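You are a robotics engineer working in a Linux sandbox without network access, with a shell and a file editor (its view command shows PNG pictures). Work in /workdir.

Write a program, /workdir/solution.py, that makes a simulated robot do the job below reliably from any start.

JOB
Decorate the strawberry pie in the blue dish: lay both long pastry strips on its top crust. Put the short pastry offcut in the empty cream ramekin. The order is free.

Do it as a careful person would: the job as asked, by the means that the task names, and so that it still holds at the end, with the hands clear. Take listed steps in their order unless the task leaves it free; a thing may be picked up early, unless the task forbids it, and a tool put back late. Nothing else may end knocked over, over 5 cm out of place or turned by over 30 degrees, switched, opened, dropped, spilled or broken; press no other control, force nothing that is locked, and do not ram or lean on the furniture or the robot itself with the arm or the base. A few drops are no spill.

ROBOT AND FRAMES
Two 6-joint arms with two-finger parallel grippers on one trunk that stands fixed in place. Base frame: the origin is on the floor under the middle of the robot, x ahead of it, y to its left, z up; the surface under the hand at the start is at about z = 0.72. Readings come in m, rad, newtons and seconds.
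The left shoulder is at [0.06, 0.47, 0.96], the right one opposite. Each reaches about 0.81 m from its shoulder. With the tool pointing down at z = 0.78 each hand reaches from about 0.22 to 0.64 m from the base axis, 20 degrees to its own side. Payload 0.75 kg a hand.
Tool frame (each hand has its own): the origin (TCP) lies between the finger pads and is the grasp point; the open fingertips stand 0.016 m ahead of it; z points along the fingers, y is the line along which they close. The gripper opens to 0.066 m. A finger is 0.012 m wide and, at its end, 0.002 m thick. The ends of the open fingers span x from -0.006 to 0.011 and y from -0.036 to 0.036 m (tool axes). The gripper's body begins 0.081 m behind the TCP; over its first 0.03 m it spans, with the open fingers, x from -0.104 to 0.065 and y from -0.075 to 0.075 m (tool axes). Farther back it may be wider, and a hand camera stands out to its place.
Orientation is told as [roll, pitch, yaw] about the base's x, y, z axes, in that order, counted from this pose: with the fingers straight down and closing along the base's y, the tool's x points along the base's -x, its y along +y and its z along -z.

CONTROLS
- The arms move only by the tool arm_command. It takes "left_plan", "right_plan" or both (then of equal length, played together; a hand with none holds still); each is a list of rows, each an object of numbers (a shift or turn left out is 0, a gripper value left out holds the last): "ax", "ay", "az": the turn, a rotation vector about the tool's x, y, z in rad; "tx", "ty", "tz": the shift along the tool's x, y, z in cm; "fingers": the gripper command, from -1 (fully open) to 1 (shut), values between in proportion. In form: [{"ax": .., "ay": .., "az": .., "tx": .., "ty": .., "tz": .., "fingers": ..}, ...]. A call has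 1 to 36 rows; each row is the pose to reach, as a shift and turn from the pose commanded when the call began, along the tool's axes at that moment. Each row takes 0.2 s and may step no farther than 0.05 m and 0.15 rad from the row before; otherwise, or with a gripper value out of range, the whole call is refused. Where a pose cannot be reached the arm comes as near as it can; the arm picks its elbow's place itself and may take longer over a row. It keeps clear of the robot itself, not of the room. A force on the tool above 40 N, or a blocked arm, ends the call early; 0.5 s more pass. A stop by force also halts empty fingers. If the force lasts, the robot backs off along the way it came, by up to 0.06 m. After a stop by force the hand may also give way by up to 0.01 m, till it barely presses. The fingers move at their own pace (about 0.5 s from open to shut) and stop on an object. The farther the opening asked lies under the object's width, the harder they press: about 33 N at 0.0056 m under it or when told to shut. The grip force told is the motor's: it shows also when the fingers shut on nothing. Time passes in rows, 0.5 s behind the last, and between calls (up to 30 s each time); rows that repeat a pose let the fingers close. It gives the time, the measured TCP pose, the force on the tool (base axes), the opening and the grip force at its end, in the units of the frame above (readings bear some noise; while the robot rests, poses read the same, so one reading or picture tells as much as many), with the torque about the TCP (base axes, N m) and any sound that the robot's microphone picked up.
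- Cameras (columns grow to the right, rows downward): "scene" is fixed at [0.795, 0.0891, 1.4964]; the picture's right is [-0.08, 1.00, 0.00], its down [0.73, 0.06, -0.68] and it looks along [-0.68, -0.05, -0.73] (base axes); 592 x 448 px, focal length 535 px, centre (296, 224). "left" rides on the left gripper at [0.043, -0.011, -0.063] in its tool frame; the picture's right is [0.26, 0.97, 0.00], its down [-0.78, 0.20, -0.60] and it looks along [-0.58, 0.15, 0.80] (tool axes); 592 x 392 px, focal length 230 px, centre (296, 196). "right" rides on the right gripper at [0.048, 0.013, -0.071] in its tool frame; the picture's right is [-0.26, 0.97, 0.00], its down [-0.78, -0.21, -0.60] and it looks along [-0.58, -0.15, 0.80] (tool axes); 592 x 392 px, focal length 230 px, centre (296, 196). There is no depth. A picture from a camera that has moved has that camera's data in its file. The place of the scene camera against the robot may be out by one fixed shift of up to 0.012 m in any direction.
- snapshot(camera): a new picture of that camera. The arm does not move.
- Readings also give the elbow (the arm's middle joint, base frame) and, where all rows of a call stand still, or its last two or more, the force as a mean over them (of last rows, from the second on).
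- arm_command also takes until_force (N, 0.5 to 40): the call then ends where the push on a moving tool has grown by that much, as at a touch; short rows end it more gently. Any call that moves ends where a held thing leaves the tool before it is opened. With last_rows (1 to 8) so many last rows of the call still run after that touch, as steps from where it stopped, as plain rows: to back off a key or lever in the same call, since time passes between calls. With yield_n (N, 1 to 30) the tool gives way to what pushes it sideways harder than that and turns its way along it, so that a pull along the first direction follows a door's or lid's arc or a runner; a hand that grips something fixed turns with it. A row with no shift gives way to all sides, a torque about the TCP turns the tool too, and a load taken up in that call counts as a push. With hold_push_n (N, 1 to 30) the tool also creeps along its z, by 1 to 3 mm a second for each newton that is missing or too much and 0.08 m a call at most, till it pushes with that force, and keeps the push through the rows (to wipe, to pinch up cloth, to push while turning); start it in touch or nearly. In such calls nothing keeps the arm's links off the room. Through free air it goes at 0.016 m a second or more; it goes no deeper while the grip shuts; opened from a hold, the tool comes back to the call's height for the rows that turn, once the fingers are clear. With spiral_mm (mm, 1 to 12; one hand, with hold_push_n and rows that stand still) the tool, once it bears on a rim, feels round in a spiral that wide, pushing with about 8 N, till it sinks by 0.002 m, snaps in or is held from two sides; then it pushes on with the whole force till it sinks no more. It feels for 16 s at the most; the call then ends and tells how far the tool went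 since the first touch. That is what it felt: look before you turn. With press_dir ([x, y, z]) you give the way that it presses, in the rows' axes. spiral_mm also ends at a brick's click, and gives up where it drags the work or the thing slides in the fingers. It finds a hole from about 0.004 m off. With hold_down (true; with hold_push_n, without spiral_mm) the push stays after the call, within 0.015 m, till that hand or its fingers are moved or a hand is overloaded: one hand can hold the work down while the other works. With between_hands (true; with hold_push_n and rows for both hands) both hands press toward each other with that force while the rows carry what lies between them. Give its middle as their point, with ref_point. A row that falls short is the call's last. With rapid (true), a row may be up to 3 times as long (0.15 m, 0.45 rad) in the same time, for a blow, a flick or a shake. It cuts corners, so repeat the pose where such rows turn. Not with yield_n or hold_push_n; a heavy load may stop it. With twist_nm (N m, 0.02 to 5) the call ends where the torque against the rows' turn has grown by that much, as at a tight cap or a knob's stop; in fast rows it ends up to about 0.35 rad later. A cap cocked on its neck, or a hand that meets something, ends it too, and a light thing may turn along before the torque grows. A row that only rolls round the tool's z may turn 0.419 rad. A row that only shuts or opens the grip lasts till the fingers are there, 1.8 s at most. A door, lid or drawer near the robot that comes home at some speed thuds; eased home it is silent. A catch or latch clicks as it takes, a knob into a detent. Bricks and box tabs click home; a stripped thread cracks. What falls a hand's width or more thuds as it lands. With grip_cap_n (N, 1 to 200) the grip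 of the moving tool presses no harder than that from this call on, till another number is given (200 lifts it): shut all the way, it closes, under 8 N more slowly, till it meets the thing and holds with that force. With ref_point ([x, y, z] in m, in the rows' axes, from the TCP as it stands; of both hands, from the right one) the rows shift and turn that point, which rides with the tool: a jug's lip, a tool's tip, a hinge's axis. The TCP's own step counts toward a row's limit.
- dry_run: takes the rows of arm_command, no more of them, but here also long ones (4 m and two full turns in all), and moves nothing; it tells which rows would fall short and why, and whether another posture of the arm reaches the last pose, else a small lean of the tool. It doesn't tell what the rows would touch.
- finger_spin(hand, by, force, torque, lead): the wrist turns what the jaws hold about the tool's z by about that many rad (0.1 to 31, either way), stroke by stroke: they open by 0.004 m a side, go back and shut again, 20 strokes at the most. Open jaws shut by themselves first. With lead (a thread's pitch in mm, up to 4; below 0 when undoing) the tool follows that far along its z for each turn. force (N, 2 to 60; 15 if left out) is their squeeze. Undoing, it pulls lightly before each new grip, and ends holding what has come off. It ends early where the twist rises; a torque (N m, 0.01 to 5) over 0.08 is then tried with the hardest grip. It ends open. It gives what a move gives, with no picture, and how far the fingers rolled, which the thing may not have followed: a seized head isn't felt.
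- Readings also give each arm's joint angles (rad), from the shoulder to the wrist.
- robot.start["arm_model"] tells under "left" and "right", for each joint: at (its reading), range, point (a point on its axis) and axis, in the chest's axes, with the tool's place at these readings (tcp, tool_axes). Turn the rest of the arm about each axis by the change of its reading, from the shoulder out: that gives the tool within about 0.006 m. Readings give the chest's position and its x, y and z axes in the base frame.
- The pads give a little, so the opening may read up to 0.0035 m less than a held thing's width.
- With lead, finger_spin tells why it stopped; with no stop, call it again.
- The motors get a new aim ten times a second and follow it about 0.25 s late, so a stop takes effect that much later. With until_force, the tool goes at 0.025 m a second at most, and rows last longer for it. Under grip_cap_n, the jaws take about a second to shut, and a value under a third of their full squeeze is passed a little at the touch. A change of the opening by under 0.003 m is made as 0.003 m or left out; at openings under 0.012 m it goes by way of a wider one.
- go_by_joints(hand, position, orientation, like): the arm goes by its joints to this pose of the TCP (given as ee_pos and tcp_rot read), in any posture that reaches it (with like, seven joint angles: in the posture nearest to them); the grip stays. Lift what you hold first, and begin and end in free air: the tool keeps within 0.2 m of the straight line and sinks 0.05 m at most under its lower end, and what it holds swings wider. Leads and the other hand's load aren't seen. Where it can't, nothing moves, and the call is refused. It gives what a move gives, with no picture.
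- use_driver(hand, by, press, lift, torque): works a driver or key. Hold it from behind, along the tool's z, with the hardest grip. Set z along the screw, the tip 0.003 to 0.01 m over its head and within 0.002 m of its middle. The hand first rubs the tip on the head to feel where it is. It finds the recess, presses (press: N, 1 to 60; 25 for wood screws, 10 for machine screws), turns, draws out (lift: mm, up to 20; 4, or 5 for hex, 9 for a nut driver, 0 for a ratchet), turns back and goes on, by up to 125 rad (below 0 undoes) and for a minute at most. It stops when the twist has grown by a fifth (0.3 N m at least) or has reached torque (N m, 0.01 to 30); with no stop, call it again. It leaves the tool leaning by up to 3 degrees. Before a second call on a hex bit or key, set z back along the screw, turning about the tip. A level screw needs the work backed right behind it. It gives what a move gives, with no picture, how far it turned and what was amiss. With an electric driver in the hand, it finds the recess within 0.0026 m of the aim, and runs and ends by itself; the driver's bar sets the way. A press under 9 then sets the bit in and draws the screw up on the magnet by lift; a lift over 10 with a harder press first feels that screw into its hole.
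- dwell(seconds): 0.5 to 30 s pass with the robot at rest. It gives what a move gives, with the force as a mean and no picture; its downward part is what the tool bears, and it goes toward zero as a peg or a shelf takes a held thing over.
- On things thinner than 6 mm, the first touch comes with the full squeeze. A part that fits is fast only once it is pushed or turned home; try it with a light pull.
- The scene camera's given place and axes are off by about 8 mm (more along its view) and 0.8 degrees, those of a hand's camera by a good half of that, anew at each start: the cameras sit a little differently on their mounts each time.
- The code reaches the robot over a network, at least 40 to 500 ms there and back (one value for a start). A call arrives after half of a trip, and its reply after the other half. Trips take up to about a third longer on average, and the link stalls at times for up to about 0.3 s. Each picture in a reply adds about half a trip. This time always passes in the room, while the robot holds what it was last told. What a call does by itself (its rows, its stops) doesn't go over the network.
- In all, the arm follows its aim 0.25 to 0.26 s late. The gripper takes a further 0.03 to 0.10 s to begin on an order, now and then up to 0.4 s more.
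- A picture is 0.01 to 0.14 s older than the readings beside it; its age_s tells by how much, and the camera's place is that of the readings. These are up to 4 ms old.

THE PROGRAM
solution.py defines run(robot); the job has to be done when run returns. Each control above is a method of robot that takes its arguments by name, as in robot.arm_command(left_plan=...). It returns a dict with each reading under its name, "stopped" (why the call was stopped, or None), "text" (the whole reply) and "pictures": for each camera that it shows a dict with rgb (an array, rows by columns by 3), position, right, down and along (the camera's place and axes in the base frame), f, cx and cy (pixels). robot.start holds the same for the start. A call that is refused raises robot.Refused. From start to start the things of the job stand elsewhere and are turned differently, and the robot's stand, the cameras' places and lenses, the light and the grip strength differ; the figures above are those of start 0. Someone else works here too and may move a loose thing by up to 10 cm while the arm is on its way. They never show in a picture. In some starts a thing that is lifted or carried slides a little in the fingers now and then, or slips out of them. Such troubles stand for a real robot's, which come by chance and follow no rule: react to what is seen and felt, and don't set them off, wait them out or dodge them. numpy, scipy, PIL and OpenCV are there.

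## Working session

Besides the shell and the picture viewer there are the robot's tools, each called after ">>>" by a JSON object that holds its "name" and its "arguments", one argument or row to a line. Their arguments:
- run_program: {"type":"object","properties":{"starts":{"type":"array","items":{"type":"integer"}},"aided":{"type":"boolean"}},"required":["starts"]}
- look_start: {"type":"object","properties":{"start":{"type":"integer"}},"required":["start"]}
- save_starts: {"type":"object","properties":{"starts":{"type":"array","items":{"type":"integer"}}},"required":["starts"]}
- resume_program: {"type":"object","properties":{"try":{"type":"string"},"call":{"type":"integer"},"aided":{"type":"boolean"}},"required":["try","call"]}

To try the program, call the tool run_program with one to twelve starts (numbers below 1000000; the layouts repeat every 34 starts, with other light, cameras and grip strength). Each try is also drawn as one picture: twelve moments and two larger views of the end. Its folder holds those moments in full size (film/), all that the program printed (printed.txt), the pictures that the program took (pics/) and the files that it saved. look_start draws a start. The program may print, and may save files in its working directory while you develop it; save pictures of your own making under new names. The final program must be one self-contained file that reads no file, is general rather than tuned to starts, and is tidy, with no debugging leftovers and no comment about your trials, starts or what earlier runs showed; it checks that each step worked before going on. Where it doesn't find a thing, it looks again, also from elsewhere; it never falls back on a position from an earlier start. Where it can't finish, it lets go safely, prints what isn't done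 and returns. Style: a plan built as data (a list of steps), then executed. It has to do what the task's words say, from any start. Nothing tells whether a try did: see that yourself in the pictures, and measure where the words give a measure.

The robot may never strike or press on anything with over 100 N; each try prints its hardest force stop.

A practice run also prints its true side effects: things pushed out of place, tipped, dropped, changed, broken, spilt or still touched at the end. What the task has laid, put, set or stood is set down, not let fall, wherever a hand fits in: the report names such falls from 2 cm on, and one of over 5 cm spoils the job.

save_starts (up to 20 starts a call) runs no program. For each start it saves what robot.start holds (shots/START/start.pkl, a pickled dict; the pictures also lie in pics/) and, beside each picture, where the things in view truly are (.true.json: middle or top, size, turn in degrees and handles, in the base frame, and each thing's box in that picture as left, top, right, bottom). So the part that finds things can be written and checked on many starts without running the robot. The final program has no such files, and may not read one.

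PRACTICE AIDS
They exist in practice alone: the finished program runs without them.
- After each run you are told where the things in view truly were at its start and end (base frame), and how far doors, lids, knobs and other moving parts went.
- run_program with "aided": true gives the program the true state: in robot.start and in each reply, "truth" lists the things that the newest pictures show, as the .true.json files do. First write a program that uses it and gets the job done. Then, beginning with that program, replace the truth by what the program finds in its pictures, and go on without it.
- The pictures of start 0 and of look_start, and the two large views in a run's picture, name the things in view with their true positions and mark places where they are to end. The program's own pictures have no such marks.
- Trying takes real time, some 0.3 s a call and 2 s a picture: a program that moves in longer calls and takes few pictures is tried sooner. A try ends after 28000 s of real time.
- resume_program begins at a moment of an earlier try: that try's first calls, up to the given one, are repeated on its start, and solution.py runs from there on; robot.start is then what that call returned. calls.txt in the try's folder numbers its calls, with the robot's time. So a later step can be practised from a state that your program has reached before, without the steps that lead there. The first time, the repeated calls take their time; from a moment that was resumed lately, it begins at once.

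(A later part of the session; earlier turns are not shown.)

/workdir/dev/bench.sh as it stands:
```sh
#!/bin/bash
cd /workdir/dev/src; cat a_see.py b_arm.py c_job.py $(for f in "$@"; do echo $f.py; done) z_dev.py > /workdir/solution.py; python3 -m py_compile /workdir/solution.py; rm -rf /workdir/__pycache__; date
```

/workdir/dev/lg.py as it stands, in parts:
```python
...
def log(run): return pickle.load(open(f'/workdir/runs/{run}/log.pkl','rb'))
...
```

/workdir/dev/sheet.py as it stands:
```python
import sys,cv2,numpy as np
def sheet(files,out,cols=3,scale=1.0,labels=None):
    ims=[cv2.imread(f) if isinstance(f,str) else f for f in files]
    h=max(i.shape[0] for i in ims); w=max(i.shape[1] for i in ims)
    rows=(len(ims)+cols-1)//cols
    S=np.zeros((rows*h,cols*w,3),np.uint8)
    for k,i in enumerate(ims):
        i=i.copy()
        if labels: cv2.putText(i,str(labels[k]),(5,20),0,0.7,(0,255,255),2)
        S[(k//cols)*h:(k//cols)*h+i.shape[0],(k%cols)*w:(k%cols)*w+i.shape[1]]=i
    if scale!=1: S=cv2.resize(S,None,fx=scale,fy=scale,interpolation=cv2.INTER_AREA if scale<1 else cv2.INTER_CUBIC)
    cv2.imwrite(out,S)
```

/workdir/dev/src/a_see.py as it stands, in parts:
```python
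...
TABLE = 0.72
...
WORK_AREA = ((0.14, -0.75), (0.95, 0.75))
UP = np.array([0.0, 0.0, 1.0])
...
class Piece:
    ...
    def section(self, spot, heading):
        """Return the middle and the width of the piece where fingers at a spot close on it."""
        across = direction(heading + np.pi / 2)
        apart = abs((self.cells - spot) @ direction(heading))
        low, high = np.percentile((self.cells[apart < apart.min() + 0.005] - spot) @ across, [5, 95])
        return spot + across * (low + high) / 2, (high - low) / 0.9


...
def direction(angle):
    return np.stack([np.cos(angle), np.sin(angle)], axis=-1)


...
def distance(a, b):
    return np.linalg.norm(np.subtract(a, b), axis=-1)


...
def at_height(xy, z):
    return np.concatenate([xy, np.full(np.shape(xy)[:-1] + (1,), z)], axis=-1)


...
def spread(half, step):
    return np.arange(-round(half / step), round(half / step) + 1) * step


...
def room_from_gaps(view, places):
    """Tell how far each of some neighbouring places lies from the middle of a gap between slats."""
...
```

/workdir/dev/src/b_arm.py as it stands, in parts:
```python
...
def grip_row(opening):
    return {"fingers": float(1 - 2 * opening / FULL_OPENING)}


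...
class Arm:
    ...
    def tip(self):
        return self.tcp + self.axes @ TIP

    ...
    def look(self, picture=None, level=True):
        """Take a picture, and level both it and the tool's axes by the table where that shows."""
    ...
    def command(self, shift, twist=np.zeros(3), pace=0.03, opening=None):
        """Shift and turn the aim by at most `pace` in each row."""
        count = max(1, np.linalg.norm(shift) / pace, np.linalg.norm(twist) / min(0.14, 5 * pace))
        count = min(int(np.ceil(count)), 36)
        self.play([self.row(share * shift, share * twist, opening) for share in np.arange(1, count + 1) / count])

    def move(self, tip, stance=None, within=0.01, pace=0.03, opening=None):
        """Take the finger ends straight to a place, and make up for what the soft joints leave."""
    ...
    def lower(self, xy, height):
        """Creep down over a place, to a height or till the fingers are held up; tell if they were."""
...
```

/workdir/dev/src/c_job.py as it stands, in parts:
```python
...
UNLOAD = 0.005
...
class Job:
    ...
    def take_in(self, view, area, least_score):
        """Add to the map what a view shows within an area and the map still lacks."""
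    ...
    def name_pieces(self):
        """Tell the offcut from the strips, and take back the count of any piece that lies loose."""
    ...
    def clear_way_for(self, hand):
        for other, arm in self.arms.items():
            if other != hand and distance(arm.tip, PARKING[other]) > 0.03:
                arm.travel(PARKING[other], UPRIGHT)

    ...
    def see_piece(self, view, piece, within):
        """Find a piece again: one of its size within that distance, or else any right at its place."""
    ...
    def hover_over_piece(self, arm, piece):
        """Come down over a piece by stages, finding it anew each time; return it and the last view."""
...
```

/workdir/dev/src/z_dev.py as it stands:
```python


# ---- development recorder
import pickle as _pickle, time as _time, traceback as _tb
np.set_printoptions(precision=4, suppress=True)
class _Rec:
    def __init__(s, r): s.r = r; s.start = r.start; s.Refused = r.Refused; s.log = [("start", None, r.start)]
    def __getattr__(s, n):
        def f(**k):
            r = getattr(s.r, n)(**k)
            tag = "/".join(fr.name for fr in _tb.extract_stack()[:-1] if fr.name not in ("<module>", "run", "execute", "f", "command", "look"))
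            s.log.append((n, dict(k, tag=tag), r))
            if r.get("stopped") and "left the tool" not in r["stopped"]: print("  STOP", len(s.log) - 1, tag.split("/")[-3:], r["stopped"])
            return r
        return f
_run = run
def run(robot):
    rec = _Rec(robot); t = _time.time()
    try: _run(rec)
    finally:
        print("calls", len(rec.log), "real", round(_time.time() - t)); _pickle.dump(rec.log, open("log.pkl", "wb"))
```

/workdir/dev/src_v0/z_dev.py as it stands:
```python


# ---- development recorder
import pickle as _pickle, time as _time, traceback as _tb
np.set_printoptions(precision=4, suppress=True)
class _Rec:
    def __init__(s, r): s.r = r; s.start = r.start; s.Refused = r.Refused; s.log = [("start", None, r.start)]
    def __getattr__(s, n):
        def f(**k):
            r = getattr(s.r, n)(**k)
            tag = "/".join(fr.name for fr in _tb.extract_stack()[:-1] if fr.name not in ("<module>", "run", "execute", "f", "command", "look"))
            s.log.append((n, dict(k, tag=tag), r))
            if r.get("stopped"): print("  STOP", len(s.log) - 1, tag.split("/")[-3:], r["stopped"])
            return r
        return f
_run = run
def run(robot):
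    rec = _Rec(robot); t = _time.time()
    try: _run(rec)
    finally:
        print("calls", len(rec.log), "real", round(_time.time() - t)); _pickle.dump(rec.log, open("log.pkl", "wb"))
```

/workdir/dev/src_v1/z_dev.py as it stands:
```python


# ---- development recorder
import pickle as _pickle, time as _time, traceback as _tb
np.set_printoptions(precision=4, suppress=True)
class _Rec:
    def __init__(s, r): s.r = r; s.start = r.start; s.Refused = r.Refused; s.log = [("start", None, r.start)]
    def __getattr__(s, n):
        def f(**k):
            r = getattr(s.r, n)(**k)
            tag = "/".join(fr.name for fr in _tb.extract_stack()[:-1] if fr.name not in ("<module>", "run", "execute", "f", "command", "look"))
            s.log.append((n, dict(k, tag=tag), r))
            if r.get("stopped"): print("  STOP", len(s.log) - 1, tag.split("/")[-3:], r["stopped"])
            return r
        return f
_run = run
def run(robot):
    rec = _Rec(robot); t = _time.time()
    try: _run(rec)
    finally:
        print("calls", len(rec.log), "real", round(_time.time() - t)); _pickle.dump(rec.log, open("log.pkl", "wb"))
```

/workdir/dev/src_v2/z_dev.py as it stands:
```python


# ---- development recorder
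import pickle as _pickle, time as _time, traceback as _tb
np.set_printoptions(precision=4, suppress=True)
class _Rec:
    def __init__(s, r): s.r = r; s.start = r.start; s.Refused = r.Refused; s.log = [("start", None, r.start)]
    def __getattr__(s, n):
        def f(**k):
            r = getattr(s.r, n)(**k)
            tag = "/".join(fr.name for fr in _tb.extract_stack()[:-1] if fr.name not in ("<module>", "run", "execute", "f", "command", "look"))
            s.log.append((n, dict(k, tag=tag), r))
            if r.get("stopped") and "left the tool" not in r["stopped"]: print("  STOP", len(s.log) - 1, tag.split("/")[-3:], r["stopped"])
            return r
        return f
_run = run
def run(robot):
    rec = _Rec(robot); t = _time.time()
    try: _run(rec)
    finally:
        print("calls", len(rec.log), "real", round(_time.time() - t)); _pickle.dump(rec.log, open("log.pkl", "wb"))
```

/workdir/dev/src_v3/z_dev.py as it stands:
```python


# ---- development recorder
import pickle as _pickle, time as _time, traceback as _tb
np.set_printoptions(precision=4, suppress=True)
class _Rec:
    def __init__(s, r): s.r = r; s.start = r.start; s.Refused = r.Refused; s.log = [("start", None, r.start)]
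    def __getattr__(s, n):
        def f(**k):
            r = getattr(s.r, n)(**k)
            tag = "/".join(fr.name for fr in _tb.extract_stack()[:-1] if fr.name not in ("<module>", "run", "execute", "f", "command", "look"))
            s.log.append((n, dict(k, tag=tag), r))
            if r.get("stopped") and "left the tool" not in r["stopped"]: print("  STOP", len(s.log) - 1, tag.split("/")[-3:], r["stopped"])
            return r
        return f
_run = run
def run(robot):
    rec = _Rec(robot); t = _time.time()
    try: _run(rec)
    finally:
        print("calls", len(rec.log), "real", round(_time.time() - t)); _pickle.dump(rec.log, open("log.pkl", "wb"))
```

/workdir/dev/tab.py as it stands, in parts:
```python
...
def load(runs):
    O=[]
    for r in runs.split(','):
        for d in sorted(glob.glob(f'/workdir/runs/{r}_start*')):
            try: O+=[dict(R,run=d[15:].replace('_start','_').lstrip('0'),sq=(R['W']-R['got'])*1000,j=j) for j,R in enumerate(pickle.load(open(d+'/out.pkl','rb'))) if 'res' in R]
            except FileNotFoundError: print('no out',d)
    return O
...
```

```bash
cd /workdir && ls runs/045_start9 runs/045_start9/film | head -40; cat runs/045_start46/printed.txt; ls dev dev/view; nproc
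```

```text
runs/045_start9:
calls.txt
film
film.png
log.pkl
pics
printed.txt
solution.py

runs/045_start9/film:
00_0s.png
01_18s.png
02_51s.png
03_73s.png
04_86s.png
05_125s.png
06_146s.png
07_194s.png
08_229s.png
09_277s.png
10_340s.png
11_349s.png
o38R l2 W14.4 >10.8 2.4s >r gone gone n Setback: the offcut does not show at the ramekin.
s35L l2 W13.2 >9.9 1.8s >p H40 f54 n ok
s45L l2 W16.4 >12.3 1.6s n Setback: the strip did not come up.
o36R l2 W8.5 >5.8 4.1s >r H45 f46 n ok
s45L l2 W12.2 >8.6 6.5s n Setback: the strip did not come up.
s44L l2 W7.0 >5.0 3.0s >p H67 H77 ~H67 ~H61 y >p H54 H46 ~H44 ~H43 y >p H40 H44 ~H43 ~H43 y Setback: the strip clings to the fingers.
>t H42 H41 ~H42 ~H40 Setback: the left hand did not get to [ 0.46 -0.    0.85].
>t H41 H41 ~H41 ~H41 Setback: the left hand did not get to [ 0.46 -0.01  0.85].
>t H40 H40 ~H41 ~H41 y >t H40 H41 ~H41 ~H41 y >t H40 H42 ~H41 ~H41 Setback: the left hand did not get to [ 0.46 -0.    0.85].
>t H40 H40 ~H40 ~H40 Setback: the left hand did not get to [ 0.46 -0.    0.85].
>t H39 H40 ~H40 ~H40 Setback: the left hand did not get to [ 0.46 -0.    0.85].
>t H39 H40 ~H40 ~H40 Setback: the left hand did not get to [0.46 0.   0.85].
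>t H40 H40 ~H40 ~H40 y >t H39 H40 ~H39 ~H40 Setback: the left hand did not get to [ 0.46 -0.    0.85].
>t H40 H40 ~H40 ~H39 y >t H40 H43 ~H43 ~H43 Setback: the left hand did not get to [0.46 0.   0.85].
>t H43 H42 ~H42 ~H43 y >t H43 f44 y >t f44 H44 ~H45 ~f45 n Not done: 1 of 2 strip(s) not placed at the pie.
calls 726 real 1462
dev:
bench.sh
bp.py
build.sh
col.py
core.py
crops.py
ed.py
hold.py
lg.py
lib0.py
mine.py
out.py
ov.py
rel.py
res.sh
sheet.py
slat.py
sp.py
src
src_v0
src_v1
src_v2
src_v3
t_bare.py
t_ctr.py
t_dbg.py
t_diff.py
t_extra.py
t_feat.py
t_gap.py
t_plan.py
t_ram.py
t_rel.py
t_see.py
t_seq.py
t_shape.py
t_shape2.py
t_stuck.py
t_touch.py
tab.py
tipcal.py
tipfit.py
tz.py
util.py
v.sh
view
xl.py
xs.py
xt.py

dev/view:
a.png
b.png
h0.png
sc0.png
sc1.png
sc2.png
2
```

```bash
cd /workdir/dev/src && for f in w1 w3 w4 w5 w6 w7 w8 w9 w10 w11 w12; do echo "## $f"; grep -v '^\s*$' $f.py | grep -v 'job = Job' | cut -c1-250; done
```

```text
## w1
class Bare(Arm):
    def __init__(s, robot, hand):
        s.robot, s.hand, s.reading, s.error, s.mount, s.load = robot, hand, robot.start, np.eye(3), np.zeros(3), None
        a = s.read_axes; s.stance = Stance(np.arctan2(-a[0, 1], a[1, 1]), 0.0)
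def run(robot):
    r = robot.arm_command(left_plan=[dict(tx=0.0)]); robot.start = r
    L, R = Bare(robot, "left"), Bare(robot, "right")
    L.move(np.array([0.38, 0.07, 0.93]), Stance(-np.pi / 2, 0.45), pace=0.04)
    R.move(np.array([0.38, -0.10, 0.93]), Stance(np.pi / 2, 0.9), pace=0.045, opening=0.066)
    R.move(np.array([0.37, 0.02, 0.885]), Stance(np.pi / 2, 1.0), pace=0.02)
    robot.snapshot(camera="right"); print(L.tip, R.tip)
    for st in (Stance(-0.8, 0.2), Stance(0.0, 0.0), Stance(-2.3, 0.2), Stance(-3.1, 0.0)):
        R.move(np.array([0.37, -0.02, 0.885]), pace=0.03)
        try: L.move(np.array([0.38, 0.08, 0.93]), st, pace=0.04)
        except Setback as e: print(e)
        robot.snapshot(camera="right"); print(L.tip, R.tip)
    robot.snapshot(camera="left")
## w3
def run(robot):
    def go(ws, **k):
        r = robot.arm_command(left_plan=[grip_row(w) for w in ws], **k); return r["time"], r["left_gripper_width"] * 1000
    for cap in (200, 7, 3, 1):
        out = []
        for a, b in ((0.066, 0.006), (0.026, 0.006), (0.026, 0.006), (0.026, 0.011)):
            t0, _ = go([a, a], grip_cap_n=cap); t1, w = go([b]); t2, w2 = go([b]); t3, w3 = go([a]); out.append(f"{a*1000:.0f}>{b*1000:.0f}: {t1-t0:.1f}s {w:.1f} ({t2-t1:.1f}s {w2:.1f}) open {t3-t2:.1f}s {w3:.1f}")
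        print(cap, *out, sep=" | ")
    go([0.026], grip_cap_n=200)
    for name, seq in (("lin1", np.arange(0.025, 0.0055, -0.001)), ("st3.5", np.repeat(0.006 + np.array([3, 2, 1, 0]) * 0.0035, 2))):
        out = []
        for _ in range(4): t0, _ = go([0.026] * 2); t1, w = go(seq); out.append(f"{t1-t0:.1f}s {w:.1f}")
        print(name, *out, sep=" | ")
## w4
SEED = 2; NAMES = "oAB"; SHOW = ("w", "drop")
def trial(job, arm, piece, name):
    c = job.rng.choice
    cycle(job, arm, piece, name, dict(w=float(c([-0.003, 0.0053])), close="fast", drop=float(c([0.002, 0.008]))))
## w5
SEED = 3; NAMES = "oAB"; REPEAT = 2
def trial(job, arm, piece, name):
    c = job.rng.choice
    lean = float(c({"o": [2, 20, 35], "A": [2, 9, 20], "B": [2, 2, 9]}[name])); sq = float(c({"o": [2, 3, 4], "A": [3, 4], "B": [3, 4.5, 6]}[name]))
    cycle(job, arm, piece, name, dict(w=-sq / 1000, close="fast", drop=0.004, lean=lean))
## w6
class Bare(Arm):
    def __init__(s, robot, hand):
        s.robot, s.hand, s.reading, s.error, s.mount, s.load = robot, hand, robot.start, np.eye(3), np.zeros(3), None
        a = s.read_axes; s.stance = Stance(np.arctan2(-a[0, 1], a[1, 1]), 0.0)
def run(robot):
    robot.start = robot.arm_command(left_plan=[dict(tx=0.0)])
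    arm = min((Bare(robot, h) for h in SHOULDERS), key=lambda a: a.tip[2]); home = arm.tip
    def st():
        T = [t for t in robot.snapshot(camera=arm.hand)["truth"] if t["name"] in ("pastry strip", "pastry offcut")]
        t = max(T, key=lambda t: t["top_z"]); c = np.array(t["corners"])
        return t["top_z"] > arm.tip[2] - 0.01, f"(L{distance(c[:, None], c).max()*1000:.0f} c{t['centre'][2]*1000-720:.0f})"
    def rapid(rows): arm.reading = robot.arm_command(**{arm.hand + "_plan": rows}, rapid=True)
    def down(h): arm.command(at_height(home[:2], TABLE + h + 0.008) - arm.tip, pace=0.01); arm.lower(home[:2], TABLE + h)
    def up(): arm.move(home, pace=0.01)
    stuck, txt = st(); out = [txt]
    for m in METHODS:
        if not stuck: break
        t0 = arm.reading["time"]
        if m == "flutter": arm.play([grip_row(w) for w in (0.024, 0.032) * 12])
        if m == "lowflutter": down(0.004); arm.play([grip_row(w) for w in (0.02, 0.032) * 10]); up()
        if m == "wait": arm.play([{}] * 36)
        if m == "shake": rapid([dict(tz=z) for z in (-4, -4, 0.5, 0.5) * 8] + [{}])
        if m == "sway": rapid([dict(ty=z) for z in (-3, -3, 3, 3) * 8] + [{}])
        if m == "spin": arm.play([dict(az=z) for z in (0.4, 0, -0.4, 0) * 8])
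        if m == "slide": down(0.003); arm.play([dict(tx=x) for x in (1, 2, 3, 2, 1, 0, -1, -2, -3, -2, -1, 0) * 2]); up()
        if m == "scrape": down(-0.01); arm.command(0.004 * UP); arm.play([dict(ty=x) for x in (1, 2, 2, 1, 0, -1, -2, -2, -1, 0) * 2]); up()
        if m == "repinch": down(0.001); arm.play([grip_row(0.012)] * 2 + [grip_row(0.04)] * 2); up()
        if m == "tap": down(0.006); arm.play([dict(tz=z) for z in (1.5, 1.5, -2.5, -2.5) * 4]); up()
        stuck, txt = st(); out.append(f"{m}{arm.reading['time']-t0:.0f}s{txt}{'-' if stuck else '+'}")
    print(*out)
## w7
class Bare(Arm):
    def __init__(s, robot, hand):
        s.robot, s.hand, s.reading, s.error, s.mount, s.load = robot, hand, robot.start, np.eye(3), np.zeros(3), None
        a = s.read_axes; s.stance = Stance(np.arctan2(-a[0, 1], a[1, 1]), 0.0)
def run(robot):
    robot.start = robot.arm_command(left_plan=[dict(tx=0.0)])
    arm = min((Bare(robot, h) for h in SHOULDERS), key=lambda a: a.tip[2]); z = arm.tip[2]
    def st():
        T = [t for t in robot.snapshot(camera=arm.hand)["truth"] if t["name"] in ("pastry strip", "pastry offcut")]
        t = min(T, key=lambda t: distance(t["centre"], arm.tip)); c = np.array(t["corners"])
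        print(f"h{(arm.tip[2]-z)*1000:.0f}(L{distance(c[:, None], c).max()*1000:.0f} c{t['centre'][2]*1000-720:.0f})", end=" ")
    st()
    for dz in (0.02, 0.01, 0.01, 0.01, 0.01, 0.015, 0.02):
        arm.command(dz * UP, pace=0.01); st()
## w8
def run(robot):
    def go(rows, **k):
        r = robot.arm_command(left_plan=rows, **k); return r["left_gripper_width"] * 1000
    sign = 1
    for b in (0.010,):
        for a in (0.066, 0.06, 0.054, 0.048, 0.042, 0.036, 0.03, 0.026, 0.02, 0.014):
            out = []
            for _ in range(3):
                go([grip_row(a)] * 2); sign = -sign
                w1 = go([dict(grip_row(b), tz=0.3 * sign)]); w2 = robot.dwell(seconds=0.5)["left_gripper_width"] * 1000
                out.append(f"{w1:.1f}>{w2:.1f}")
            print(f"{a*1000:.0f}:", *out, end=" | ")
## w9
def run(robot):
    G = lambda w: grip_row(w / 1000)
    def go(rows, **k):
        r = robot.arm_command(left_plan=rows, **k); return r["time"], r["left_gripper_width"] * 1000
    def dark():
        im = np.asarray(robot.snapshot(camera="left")["pictures"]["left"]["rgb"], float).mean(axis=2)
        return im[150:260, 220:380]
    refs = {}
    for w in (19, 16, 13, 10, 7, 4):
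        go([G(30)]); go([G(w)]); robot.dwell(seconds=2); refs[w] = dark()
    W = np.array(list(refs)); n = np.array([(refs[w] < 60).sum() for w in W])
    est = lambda: np.polyval(np.polyfit(n, W, 2), (dark() < 60).sum())
    print("ref", n)
    for name, rows in PATTERNS.items():
        out = []
        for _ in range(REPS):
            t0, _ = go([G(26)]); t1, w = go(eval(rows, dict(G=G)))
            out.append(f"{t1-t0:.1f}s {w:.1f} [" + " ".join(f"{est():.0f}" for _ in range(4)) + "]")
        print(name, *out, sep=" | ")
## w10
def run(robot):
    arm = Arm.__new__(Arm); arm.robot, arm.hand, arm.reading, arm.error = robot, "left", robot.start, np.eye(3)
    a = arm.read_axes; arm.stance = Stance(np.arctan2(-a[0, 1], a[1, 1]), 0.03)
    G = lambda w: grip_row(w / 1000)
    def go(rows):
        t = arm.reading["time"]; arm.play(rows); return f"{arm.reading['time']-t:.1f}s {arm.opening*1000:.1f} f{arm.reading['left_grasp_force']}"
    home = arm.tip
    def stand(dx, dy, h):
        go([G(26)]); arm.command(0.03 * UP); arm.move(home + [dx, dy, 0.015], within=0.004)
        arm.lower(home[:2] + [dx, dy], TABLE + h)
        if h < 0: arm.command(UNLOAD * UP)
    stand(0.05, 0, -0.012); out = []
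    for _ in range(8): out.append(go([G(10)]) + " " + go([{}])[5:]); go([G(26)])
    print("table", *out, sep=" | ")
    stand(0, 0, -0.012); out = []
    for w in (10, 10, 9, 9, 8, 8, 7, 7): out.append(go([G(w)]) + " " + go([{}])[5:]); go([G(26)])
    print("pastry", *out, sep=" | ")
## w11
def run(robot):
    arm = Arm.__new__(Arm); arm.robot, arm.hand, arm.reading, arm.error = robot, "left", robot.start, np.eye(3)
    a = arm.read_axes; arm.stance = Stance(np.arctan2(-a[0, 1], a[1, 1]), 0.03)
    G = lambda w, **k: dict(grip_row(w / 1000), **k)
    def go(rows, **k):
        t = arm.reading["time"]; arm.reading = robot.arm_command(left_plan=rows, **k); return f"{arm.reading['time']-t:.1f}s {arm.opening*1000:.1f}"
    def gap():
        p = robot.snapshot(camera="left")["pictures"]["left"]; return np.asarray(p["rgb"], np.float32).mean(axis=2)[340:390]
    def shift(a, b):
        out = []
        for lo, hi in ((60, 270), (330, 560)):
            ga, gb = (np.diff(cv2.GaussianBlur(x, (0, 0), 1), axis=1) for x in (a, b))
            s = [np.abs(ga[:, lo:hi] - gb[:, lo + d:hi + d]).mean() for d in range(-25, 26)]; out.append(np.argmin(s) - 25)
        return out
    home = arm.tip; ahead = direction(arm.stance.heading)
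    for i, (d, rows) in enumerate(TESTS):
        if i:
            go([G(26)]); arm.command(0.03 * UP); xy = home[:2] + d / 1000 * ahead; arm.move(at_height(xy, home[2] + 0.015), within=0.004)
            arm.lower(xy, TABLE - 0.012); arm.command(UNLOAD * UP)
        txt = eval(rows, dict(G=G, go=go)); F = [gap() for _ in range(FRAMES)]; end = go([{}])
        print(d, rows, txt, "film", *[round(100 * np.abs(f - F[-1]).mean() / F[-1].mean()) for f in F[:-1]], "end", end)
## w12
def run(robot):
    G = lambda w, **k: dict(grip_row(w / 1000), **k)
    def go(rows, **k):
        t = arm.reading["time"]; arm.reading = robot.arm_command(left_plan=rows, **k); return arm.reading["time"] - t
    rng = np.random.default_rng(int(abs(robot.start["left_wrist_force"][0]) * 1e5)); out = []
    for name, piece in zip("AB", sorted([p for p in job.loose if p.kind == "strip"], key=lambda p: p.xy[0])):
        piece, view = job.hover_over_piece(arm, piece); ahead = direction(arm.stance.heading)
        for d, style in zip((-0.022, -0.003, 0.012, 0.026), rng.permutation(list(STYLES))):
            spot, W = piece.section(piece.xy + d * ahead, arm.stance.heading); W *= 1000; w = W - 3.5
            arm.move(at_height(spot, TABLE + 0.014), within=0.004); arm.lower(spot, TABLE - 0.012); arm.command(UNLOAD * UP)
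            lat = go([{}]) - 0.7
            t = eval(STYLES[style], dict(G=G, go=go, W=W, w=w)) - lat; e = arm.opening * 1000 - w; go([{}])
            print(f"## {style} {name} {t:.1f}s {e:+.1f} {arm.opening*1000-w:+.1f}")
            go([G(26)], grip_cap_n=200); arm.command(0.025 * UP)
```

```bash
cd /workdir/dev/src && cat > w14.py <<'EOF'


def run(robot):
    job = Job(robot); job.take_in(job.scene, WORK_AREA, 0.45); job.name_pieces(); arm = job.arms["left"]; job.clear_way_for("left")
    G = lambda w, **k: dict(grip_row(w / 1000), **k)
    def go(rows, **k):
        t = arm.reading["time"]; arm.reading = robot.arm_command(left_plan=rows, **k); return arm.reading["time"] - t
    rng = np.random.default_rng(int(abs(robot.start["left_wrist_force"][0]) * 1e5) + SEED); out = []
    for name, piece in zip("AB", sorted([p for p in job.loose if p.kind == "strip"], key=lambda p: p.xy[0])):
        styles = list(rng.permutation(list(STYLES)))
        for d in (-0.022, 0.023, 0.005):
            try:
                piece, view = job.hover_over_piece(arm, piece); ahead = direction(arm.stance.heading)
                offsets = spread(0.016, 0.001); side = -np.sign(offsets[room_from_gaps(view, piece.xy + offsets[:, None] * ahead).argmin()]) or 1
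                key = styles.pop(); spot = piece.xy + side * d * ahead
                arm.move(at_height(spot, TABLE + 0.016), within=0.005, pace=0.015)
                close_up = job.see_piece(arm.look(level=False), piece, 0.02) or piece
                spot, W = close_up.section(spot, arm.stance.heading); W *= 1000
                arm.lower(spot, TABLE - 0.012); arm.command(UNLOAD * UP)
            except Setback as e:
                print(e); break
            lat = min(go([{}]), go([{}])) - 0.7; ts, es = [], []
            def close(w, **k):
                ts.append(go([G(w)], **k) - lat); es.append(arm.opening * 1000 - w)
            def opn(w, **k): go([G(w)], **k)
            eval(STYLES[key], dict(G=G, go=go, W=W, close=close, opn=opn))
            ws = [arm.opening * 1000]
            for _ in range(2): go([{}]); ws.append(arm.opening * 1000)
            z0 = arm.tip[2]; arm.command(0.014 * UP)
            for _ in range(8):
                if arm.tip[2] < z0 + 0.010: arm.command(0.004 * UP)
            T = [x for x in robot.snapshot(camera="left")["truth"] if x["name"] == "pastry strip"]
            top = min(T, key=lambda x: distance(x["centre"], arm.tip))["top_z"] - TABLE; lift = arm.tip[2] - z0
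            arm.lower(spot, z0); go([G(26)], grip_cap_n=200); arm.move(at_height(spot, TABLE + 0.02), within=0.005, pace=0.015)
            after = job.see_piece(arm.look(level=False), piece, 0.03); dent = np.nan
            if after: dent = min(after.section(spot + k * ahead, arm.stance.heading)[1] for k in spread(0.003, 0.001)) * 1000
            out.append(dict(key=key, name=name, d=d, W=W, ts=ts, es=es, ws=ws, lift=lift * 1000, top=top * 1000, dent=dent))
    _pickle.dump(out, open("out.pkl", "wb"))
EOF
cat > m.py <<'EOF'
SEED = 0
STYLES = {"s1.5": "close(W-1.5)", "s2.5": "close(W-2.5)", "s3.5": "close(W-3.5)",
          "n2": "close(W-1.8), opn(26), close(W-3.5)",
          "n3": "close(W-1.2), opn(20), close(W-2.4), opn(20), close(W-3.6)"}
EOF
cat > ../xw.py <<'EOF'
import sys,glob,pickle,numpy as np,collections
T=collections.defaultdict(list)
for r in sys.argv[1].split(','):
  for d in sorted(glob.glob(f'/workdir/runs/{r}_start*')):
    try: O=pickle.load(open(d+'/out.pkl','rb'))
    except Exception: continue
    for R in O: T[R['key'],R['name']].append(R)
for k in sorted(T):
    print(*k,':',*[''.join('.' if t<1.22 else 'h' if t<4 else 'L' for t in R['ts'])+('!' if np.ptp(R['ws'])>1 else '')+('' if R['top']-R['lift']>2.5 else 'X')+('m' if R['d']==0.005 else '')+'(%+.0f)'%(R['dent']-R['ws'][-1]) for R in T[k]])
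EOF
cd /workdir && dev/bench.sh w14 m
```

```text
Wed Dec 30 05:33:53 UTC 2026
```

>>> {"name": "run_program", "arguments": {
  "starts": [0,1,2,3,5,7,9,11,12,14,15,16],
  "aided": true
}}

```text
start 0: the program ran to its end; ended at 259 s after 263 calls; force stops 0; side effects: none; picture: runs/047_start0/film.png
truly, at the start (base frame, m): pastry offcut middle [0.379, -0.07, 0.722]; ramekin middle [0.255, -0.263, 0.743], turned -52.0 degrees; pastry strip middle [0.349, 0.028, 0.722]; strawberry pie middle [0.372, 0.337, 0.753]; pastry strip middle [0.449, 0.035, 0.722]; pie dish middle [0.372, 0.334, 0.751], turned 0.0 degrees; baking sheet middle [0.39, 0.33, 0.729], turned 0.0 degrees
truly, at the end (base frame, m): pastry offcut middle [0.379, -0.07, 0.722]; ramekin middle [0.255, -0.263, 0.743], turned -52.0 degrees; pastry strip middle [0.353, 0.027, 0.722]; strawberry pie middle [0.372, 0.337, 0.753]; pastry strip middle [0.448, 0.029, 0.723]; baking sheet middle [0.39, 0.33, 0.729], turned 0.0 degrees; pie dish middle [0.372, 0.334, 0.751], turned 0.0 degrees; glass measuring jug middle [0.8, -0.05, 0.779], turned -90.0 degrees; spatula middle [0.803, -0.234, 0.827], turned -164.0 degrees
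calls 264 real 663

start 1: the program ran to its end; ended at 281 s after 245 calls; force stops 0; side effects: none; picture: runs/047_start1/film.png
truly, at the start (base frame, m): pastry offcut middle [0.379, -0.07, 0.722]; ramekin middle [0.327, -0.271, 0.743], turned -156.0 degrees; pastry strip middle [0.349, 0.028, 0.722]; strawberry pie middle [0.372, 0.337, 0.753]; pastry strip middle [0.449, 0.035, 0.722]; pie dish middle [0.372, 0.334, 0.751], turned 0.0 degrees; baking sheet middle [0.39, 0.33, 0.729], turned 0.0 degrees
truly, at the end (base frame, m): pastry offcut middle [0.379, -0.07, 0.722]; ramekin middle [0.327, -0.271, 0.743], turned -156.0 degrees; pastry strip middle [0.346, 0.036, 0.722]; strawberry pie middle [0.372, 0.337, 0.753]; pastry strip middle [0.433, 0.051, 0.722]; baking sheet middle [0.39, 0.33, 0.729], turned 0.0 degrees; pie dish middle [0.372, 0.334, 0.751], turned 0.0 degrees
calls 246 real 723

start 2: the program ran to its end; ended at 309 s after 266 calls; force stops 0; side effects: none; picture: runs/047_start2/film.png
truly, at the start (base frame, m): pastry offcut middle [0.379, -0.07, 0.722]; ramekin middle [0.354, -0.291, 0.743], turned -179.0 degrees; pastry strip middle [0.349, 0.028, 0.722]; strawberry pie middle [0.372, 0.337, 0.753]; pastry strip middle [0.449, 0.035, 0.722]; pie dish middle [0.372, 0.334, 0.751], turned 0.0 degrees; baking sheet middle [0.39, 0.33, 0.729], turned 0.0 degrees
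truly, at the end (base frame, m): pastry offcut middle [0.379, -0.07, 0.722]; ramekin middle [0.354, -0.291, 0.743], turned -179.0 degrees; pastry strip middle [0.342, 0.031, 0.722]; strawberry pie middle [0.372, 0.337, 0.753]; pastry strip middle [0.439, 0.04, 0.722]; baking sheet middle [0.39, 0.33, 0.729], turned 0.0 degrees; pie dish middle [0.372, 0.334, 0.751], turned 0.0 degrees; dough ball middle [0.555, -0.668, 0.753]
calls 267 real 666

start 3: the program ran to its end; ended at 255 s after 239 calls; force stops 0; side effects: strip is still touched; picture: runs/047_start3/film.png
truly, at the start (base frame, m): pastry offcut middle [0.379, -0.07, 0.722]; ramekin middle [0.28, -0.134, 0.743], turned 69.0 degrees; pastry strip middle [0.349, 0.028, 0.722]; strawberry pie middle [0.372, 0.337, 0.753]; pastry strip middle [0.449, 0.035, 0.722]; pie dish middle [0.372, 0.334, 0.751], turned 0.0 degrees; baking sheet middle [0.39, 0.33, 0.729], turned 0.0 degrees
truly, at the end (base frame, m): pastry offcut middle [0.379, -0.07, 0.722]; ramekin middle [0.28, -0.134, 0.743], turned 69.0 degrees; pastry strip middle [0.347, 0.028, 0.722]; strawberry pie middle [0.372, 0.337, 0.753]; pastry strip middle [0.449, 0.024, 0.729]; baking sheet middle [0.39, 0.33, 0.729], turned 0.0 degrees; pie dish middle [0.372, 0.334, 0.751], turned 0.0 degrees; spatula middle [0.803, -0.234, 0.827], turned -164.0 degrees
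calls 240 real 584

start 5: the program ran to its end; ended at 227 s after 237 calls; force stops 0; side effects: strip is still touched; picture: runs/047_start5/film.png
truly, at the start (base frame, m): pastry offcut middle [0.379, -0.02, 0.722]; ramekin middle [0.329, -0.122, 0.743], turned -89.0 degrees; pastry strip middle [0.349, 0.078, 0.722]; strawberry pie middle [0.372, 0.387, 0.753]; pastry strip middle [0.449, 0.085, 0.722]; pie dish middle [0.372, 0.384, 0.751], turned 0.0 degrees; baking sheet middle [0.39, 0.38, 0.729], turned 0.0 degrees
truly, at the end (base frame, m): pastry offcut middle [0.379, -0.02, 0.722]; ramekin middle [0.329, -0.122, 0.743], turned -89.0 degrees; pastry strip middle [0.35, 0.081, 0.722]; strawberry pie middle [0.372, 0.387, 0.753]; pastry strip middle [0.444, 0.086, 0.725]; baking sheet middle [0.39, 0.38, 0.729], turned 0.0 degrees; pie dish middle [0.372, 0.384, 0.751], turned 0.0 degrees; glass measuring jug middle [0.8, 0.0, 0.779], turned -90.0 degrees; dough ball middle [0.555, -0.618, 0.753]; pastry board middle [0.55, -0.62, 0.728], turned -88.0 degrees; spatula middle [0.803, -0.184, 0.827], turned -164.0 degrees
calls 238 real 475

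start 7: the program ran to its end; ended at 224 s after 266 calls; force stops 0; side effects: none; picture: runs/047_start7/film.png
truly, at the start (base frame, m): pastry offcut middle [0.379, -0.07, 0.722]; ramekin middle [0.258, -0.24, 0.743], turned 50.0 degrees; pastry strip middle [0.349, 0.028, 0.722]; strawberry pie middle [0.372, 0.337, 0.753]; pastry strip middle [0.449, 0.035, 0.722]; pie dish middle [0.372, 0.334, 0.751], turned 0.0 degrees; baking sheet middle [0.39, 0.33, 0.729], turned 0.0 degrees
truly, at the end (base frame, m): pastry offcut middle [0.379, -0.07, 0.722]; ramekin middle [0.258, -0.24, 0.743], turned 50.0 degrees; pastry strip middle [0.351, 0.03, 0.722]; strawberry pie middle [0.372, 0.337, 0.753]; pastry strip middle [0.444, 0.046, 0.722]; baking sheet middle [0.39, 0.33, 0.729], turned 0.0 degrees; pie dish middle [0.372, 0.334, 0.751], turned 0.0 degrees
calls 267 real 460

start 9: the program ran to its end; ended at 220 s after 249 calls; force stops 0; side effects: strip is still touched; picture: runs/047_start9/film.png
truly, at the start (base frame, m): pastry offcut middle [0.379, -0.07, 0.722]; ramekin middle [0.275, -0.206, 0.743], turned -97.0 degrees; pastry strip middle [0.349, 0.028, 0.722]; strawberry pie middle [0.372, 0.337, 0.753]; pastry strip middle [0.449, 0.035, 0.722]; pie dish middle [0.372, 0.334, 0.751], turned 0.0 degrees; baking sheet middle [0.39, 0.33, 0.729], turned 0.0 degrees
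truly, at the end (base frame, m): pastry offcut middle [0.379, -0.07, 0.722]; ramekin middle [0.275, -0.206, 0.743], turned -97.0 degrees; pastry strip middle [0.342, 0.033, 0.722]; strawberry pie middle [0.372, 0.337, 0.753]; pastry strip middle [0.441, 0.04, 0.726]; baking sheet middle [0.39, 0.33, 0.729], turned 0.0 degrees; pie dish middle [0.372, 0.334, 0.751], turned 0.0 degrees; glass measuring jug middle [0.8, -0.05, 0.779], turned -90.0 degrees; spatula middle [0.803, -0.234, 0.827], turned -164.0 degrees
calls 250 real 493

start 11: the program ran to its end; ended at 212 s after 259 calls; force stops 0; side effects: none; picture: runs/047_start11/film.png
truly, at the start (base frame, m): pastry offcut middle [0.379, -0.07, 0.722]; ramekin middle [0.256, -0.147, 0.743], turned -174.0 degrees; pastry strip middle [0.349, 0.028, 0.722]; strawberry pie middle [0.372, 0.337, 0.753]; pastry strip middle [0.449, 0.035, 0.722]; pie dish middle [0.372, 0.334, 0.751], turned 0.0 degrees; baking sheet middle [0.39, 0.33, 0.729], turned 0.0 degrees
truly, at the end (base frame, m): pastry offcut middle [0.379, -0.07, 0.722]; ramekin middle [0.256, -0.147, 0.743], turned -174.0 degrees; pastry strip middle [0.35, 0.027, 0.722]; strawberry pie middle [0.372, 0.337, 0.753]; pastry strip middle [0.452, 0.031, 0.722]; baking sheet middle [0.39, 0.33, 0.729], turned 0.0 degrees; pie dish middle [0.372, 0.334, 0.751], turned 0.0 degrees; spatula middle [0.803, -0.234, 0.827], turned -164.0 degrees
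calls 260 real 460

start 12: the program ran to its end; ended at 256 s after 253 calls; force stops 0; side effects: none; picture: runs/047_start12/film.png
truly, at the start (base frame, m): pastry offcut middle [0.379, -0.07, 0.722]; ramekin middle [0.381, -0.213, 0.743], turned 15.0 degrees; pastry strip middle [0.349, 0.028, 0.722]; strawberry pie middle [0.372, 0.337, 0.753]; pastry strip middle [0.449, 0.035, 0.722]; pie dish middle [0.372, 0.334, 0.751], turned 0.0 degrees; baking sheet middle [0.39, 0.33, 0.729], turned 0.0 degrees
truly, at the end (base frame, m): pastry offcut middle [0.379, -0.07, 0.722]; ramekin middle [0.381, -0.213, 0.743], turned 15.0 degrees; pastry strip middle [0.348, 0.029, 0.722]; strawberry pie middle [0.372, 0.337, 0.753]; pastry strip middle [0.422, 0.029, 0.722]; baking sheet middle [0.39, 0.33, 0.729], turned 0.0 degrees; pie dish middle [0.372, 0.334, 0.751], turned 0.0 degrees; glass measuring jug middle [0.8, -0.05, 0.779], turned -90.0 degrees
calls 254 real 673

start 14: the program ran to its end; ended at 209 s after 249 calls; force stops 0; side effects: none; picture: runs/047_start14/film.png
truly, at the start (base frame, m): pastry offcut middle [0.379, -0.07, 0.722]; ramekin middle [0.341, -0.19, 0.743], turned 71.0 degrees; pastry strip middle [0.349, 0.028, 0.722]; strawberry pie middle [0.372, 0.337, 0.753]; pastry strip middle [0.449, 0.035, 0.722]; pie dish middle [0.372, 0.334, 0.751], turned 0.0 degrees; baking sheet middle [0.39, 0.33, 0.729], turned 0.0 degrees
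truly, at the end (base frame, m): pastry offcut middle [0.379, -0.07, 0.722]; ramekin middle [0.341, -0.19, 0.743], turned 71.0 degrees; pastry strip middle [0.35, 0.03, 0.722]; strawberry pie middle [0.372, 0.337, 0.753]; pastry strip middle [0.47, 0.001, 0.722]; glass measuring jug middle [0.8, -0.05, 0.779], turned -90.0 degrees; baking sheet middle [0.39, 0.33, 0.729], turned 0.0 degrees; pie dish middle [0.372, 0.334, 0.751], turned 0.0 degrees; spatula middle [0.803, -0.234, 0.827], turned -164.0 degrees; glass measuring jug middle [0.807, -0.247, 0.779], turned -58.0 degrees
calls 250 real 513

start 15: the program ran to its end; ended at 294 s after 245 calls; force stops 0; side effects: none; picture: runs/047_start15/film.png
truly, at the start (base frame, m): pastry offcut middle [0.379, -0.07, 0.722]; ramekin middle [0.351, -0.195, 0.743], turned 145.0 degrees; pastry strip middle [0.349, 0.028, 0.722]; strawberry pie middle [0.372, 0.337, 0.753]; pastry strip middle [0.449, 0.035, 0.722]; pie dish middle [0.372, 0.334, 0.751], turned 0.0 degrees; baking sheet middle [0.39, 0.33, 0.729], turned 0.0 degrees
truly, at the end (base frame, m): pastry offcut middle [0.379, -0.07, 0.722]; ramekin middle [0.351, -0.195, 0.743], turned 145.0 degrees; pastry strip middle [0.342, 0.034, 0.722]; strawberry pie middle [0.372, 0.337, 0.753]; pastry strip middle [0.45, 0.035, 0.722]; baking sheet middle [0.39, 0.33, 0.729], turned 0.0 degrees; pie dish middle [0.372, 0.334, 0.751], turned 0.0 degrees; glass measuring jug middle [0.8, -0.05, 0.779], turned -90.0 degrees; spatula middle [0.803, -0.234, 0.827], turned -164.0 degrees
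calls 246 real 628

start 16: the program ran to its end; ended at 287 s after 256 calls; force stops 0; side effects: strip is still touched; picture: runs/047_start16/film.png
truly, at the start (base frame, m): pastry offcut middle [0.379, -0.02, 0.722]; ramekin middle [0.237, -0.075, 0.743], turned 63.0 degrees; pastry strip middle [0.349, 0.078, 0.722]; strawberry pie middle [0.372, 0.387, 0.753]; pastry strip middle [0.449, 0.085, 0.722]; pie dish middle [0.372, 0.384, 0.751], turned 0.0 degrees; baking sheet middle [0.39, 0.38, 0.729], turned 0.0 degrees
truly, at the end (base frame, m): pastry offcut middle [0.379, -0.02, 0.722]; ramekin middle [0.237, -0.075, 0.743], turned 63.0 degrees; pastry strip middle [0.352, 0.078, 0.722]; strawberry pie middle [0.372, 0.387, 0.753]; pastry strip middle [0.465, 0.066, 0.729]; baking sheet middle [0.39, 0.38, 0.729], turned 0.0 degrees; pie dish middle [0.372, 0.384, 0.751], turned 0.0 degrees; glass measuring jug middle [0.8, 0.0, 0.779], turned -90.0 degrees; spatula middle [0.803, -0.184, 0.827], turned -164.0 degrees; dough ball middle [0.555, -0.618, 0.753]; pastry board middle [0.55, -0.62, 0.728], turned -88.0 degrees
calls 257 real 739
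```

```bash
cd /workdir && python3 dev/xw.py 047
```

```text
n2 A : .Lm(+1) .L(+1) h.(+1) Lhm(+1) h.m(+1) ..Xm(-4) L.(+1)
n2 B : ..(+1) .L(-3) .L(+1) ..X(+0) ..(+3)
n3 A : ..L(+2) ...X(-3) LL.(+1) ...(+1) ...(+2) ..L(+3) L.hX(-4) ...X(-2) ..h(+1)
n3 B : ...(+1) ...m(+5) ...(+1) h..(-1) ..L(+2) .L.(+3) ...X(+12) ...m(+1) ..h(-1) L.L(+2) Lh.Xm(+12)
s1.5 A : .(+1) .(+2) .m(-1) .(+1) L(+0) .(+6) .(+1) .Xm(+2) .X(+3) hX(-2) .Xm(+5)
s1.5 B : hX(-19) .(+6) .m(-7) .Xm(-1) hXm(+5) hXm(+9)
s2.5 A : .m(+1) .(+1) .m(+0) .Xm(+2) .(+2)
s2.5 B : h!(+1) hXm(+7) .(+2) .(-5) L(-7) .Xm(+12) h(+1) .(+3)
s3.5 A : .(+1) .(+1) .m(-0) .m(+1)
s3.5 B : .m(+1) hX(+4) hm(+nan) hm(+2) .(+1) .(+2)
```

```bash
cd /workdir && cat > dev/xv.py <<'EOF'
import sys,glob,pickle,numpy as np
sys.path.insert(0,'/workdir/dev')
from sheet import sheet
from lg import log
ims,labs=[],[]
name=sys.argv[2]
for s in sys.argv[3:]:
    run=f'{sys.argv[1]}_start{s}'; O=pickle.load(open(f'/workdir/runs/{run}/out.pkl','rb'))
    P=[r['pictures']['left']['rgb'] for n,k,r in log(run) if n=='snapshot' and 'hover' not in k['tag'] and 'left' in r['pictures']]
    for i,R in enumerate(O):
        if R['name']!=name: continue
        for j in range(3):
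            ims.append(P[3*i+j][60:240,216:396][...,::-1]); labs.append([f"{s} {R['key']} W{R['W']:.1f}", ' '.join('%.1f'%t for t in R['ts'])+f" w{R['ws'][-1]:.1f}", f"l{R['lift']:.0f} t{R['top']:.0f}"][j])
sheet(ims,'/workdir/dev/view/a.png',9,1.1,labs)
EOF
python3 dev/xv.py 047 B 1 2 3 5 9 12 16
```

```text
(no output)
```

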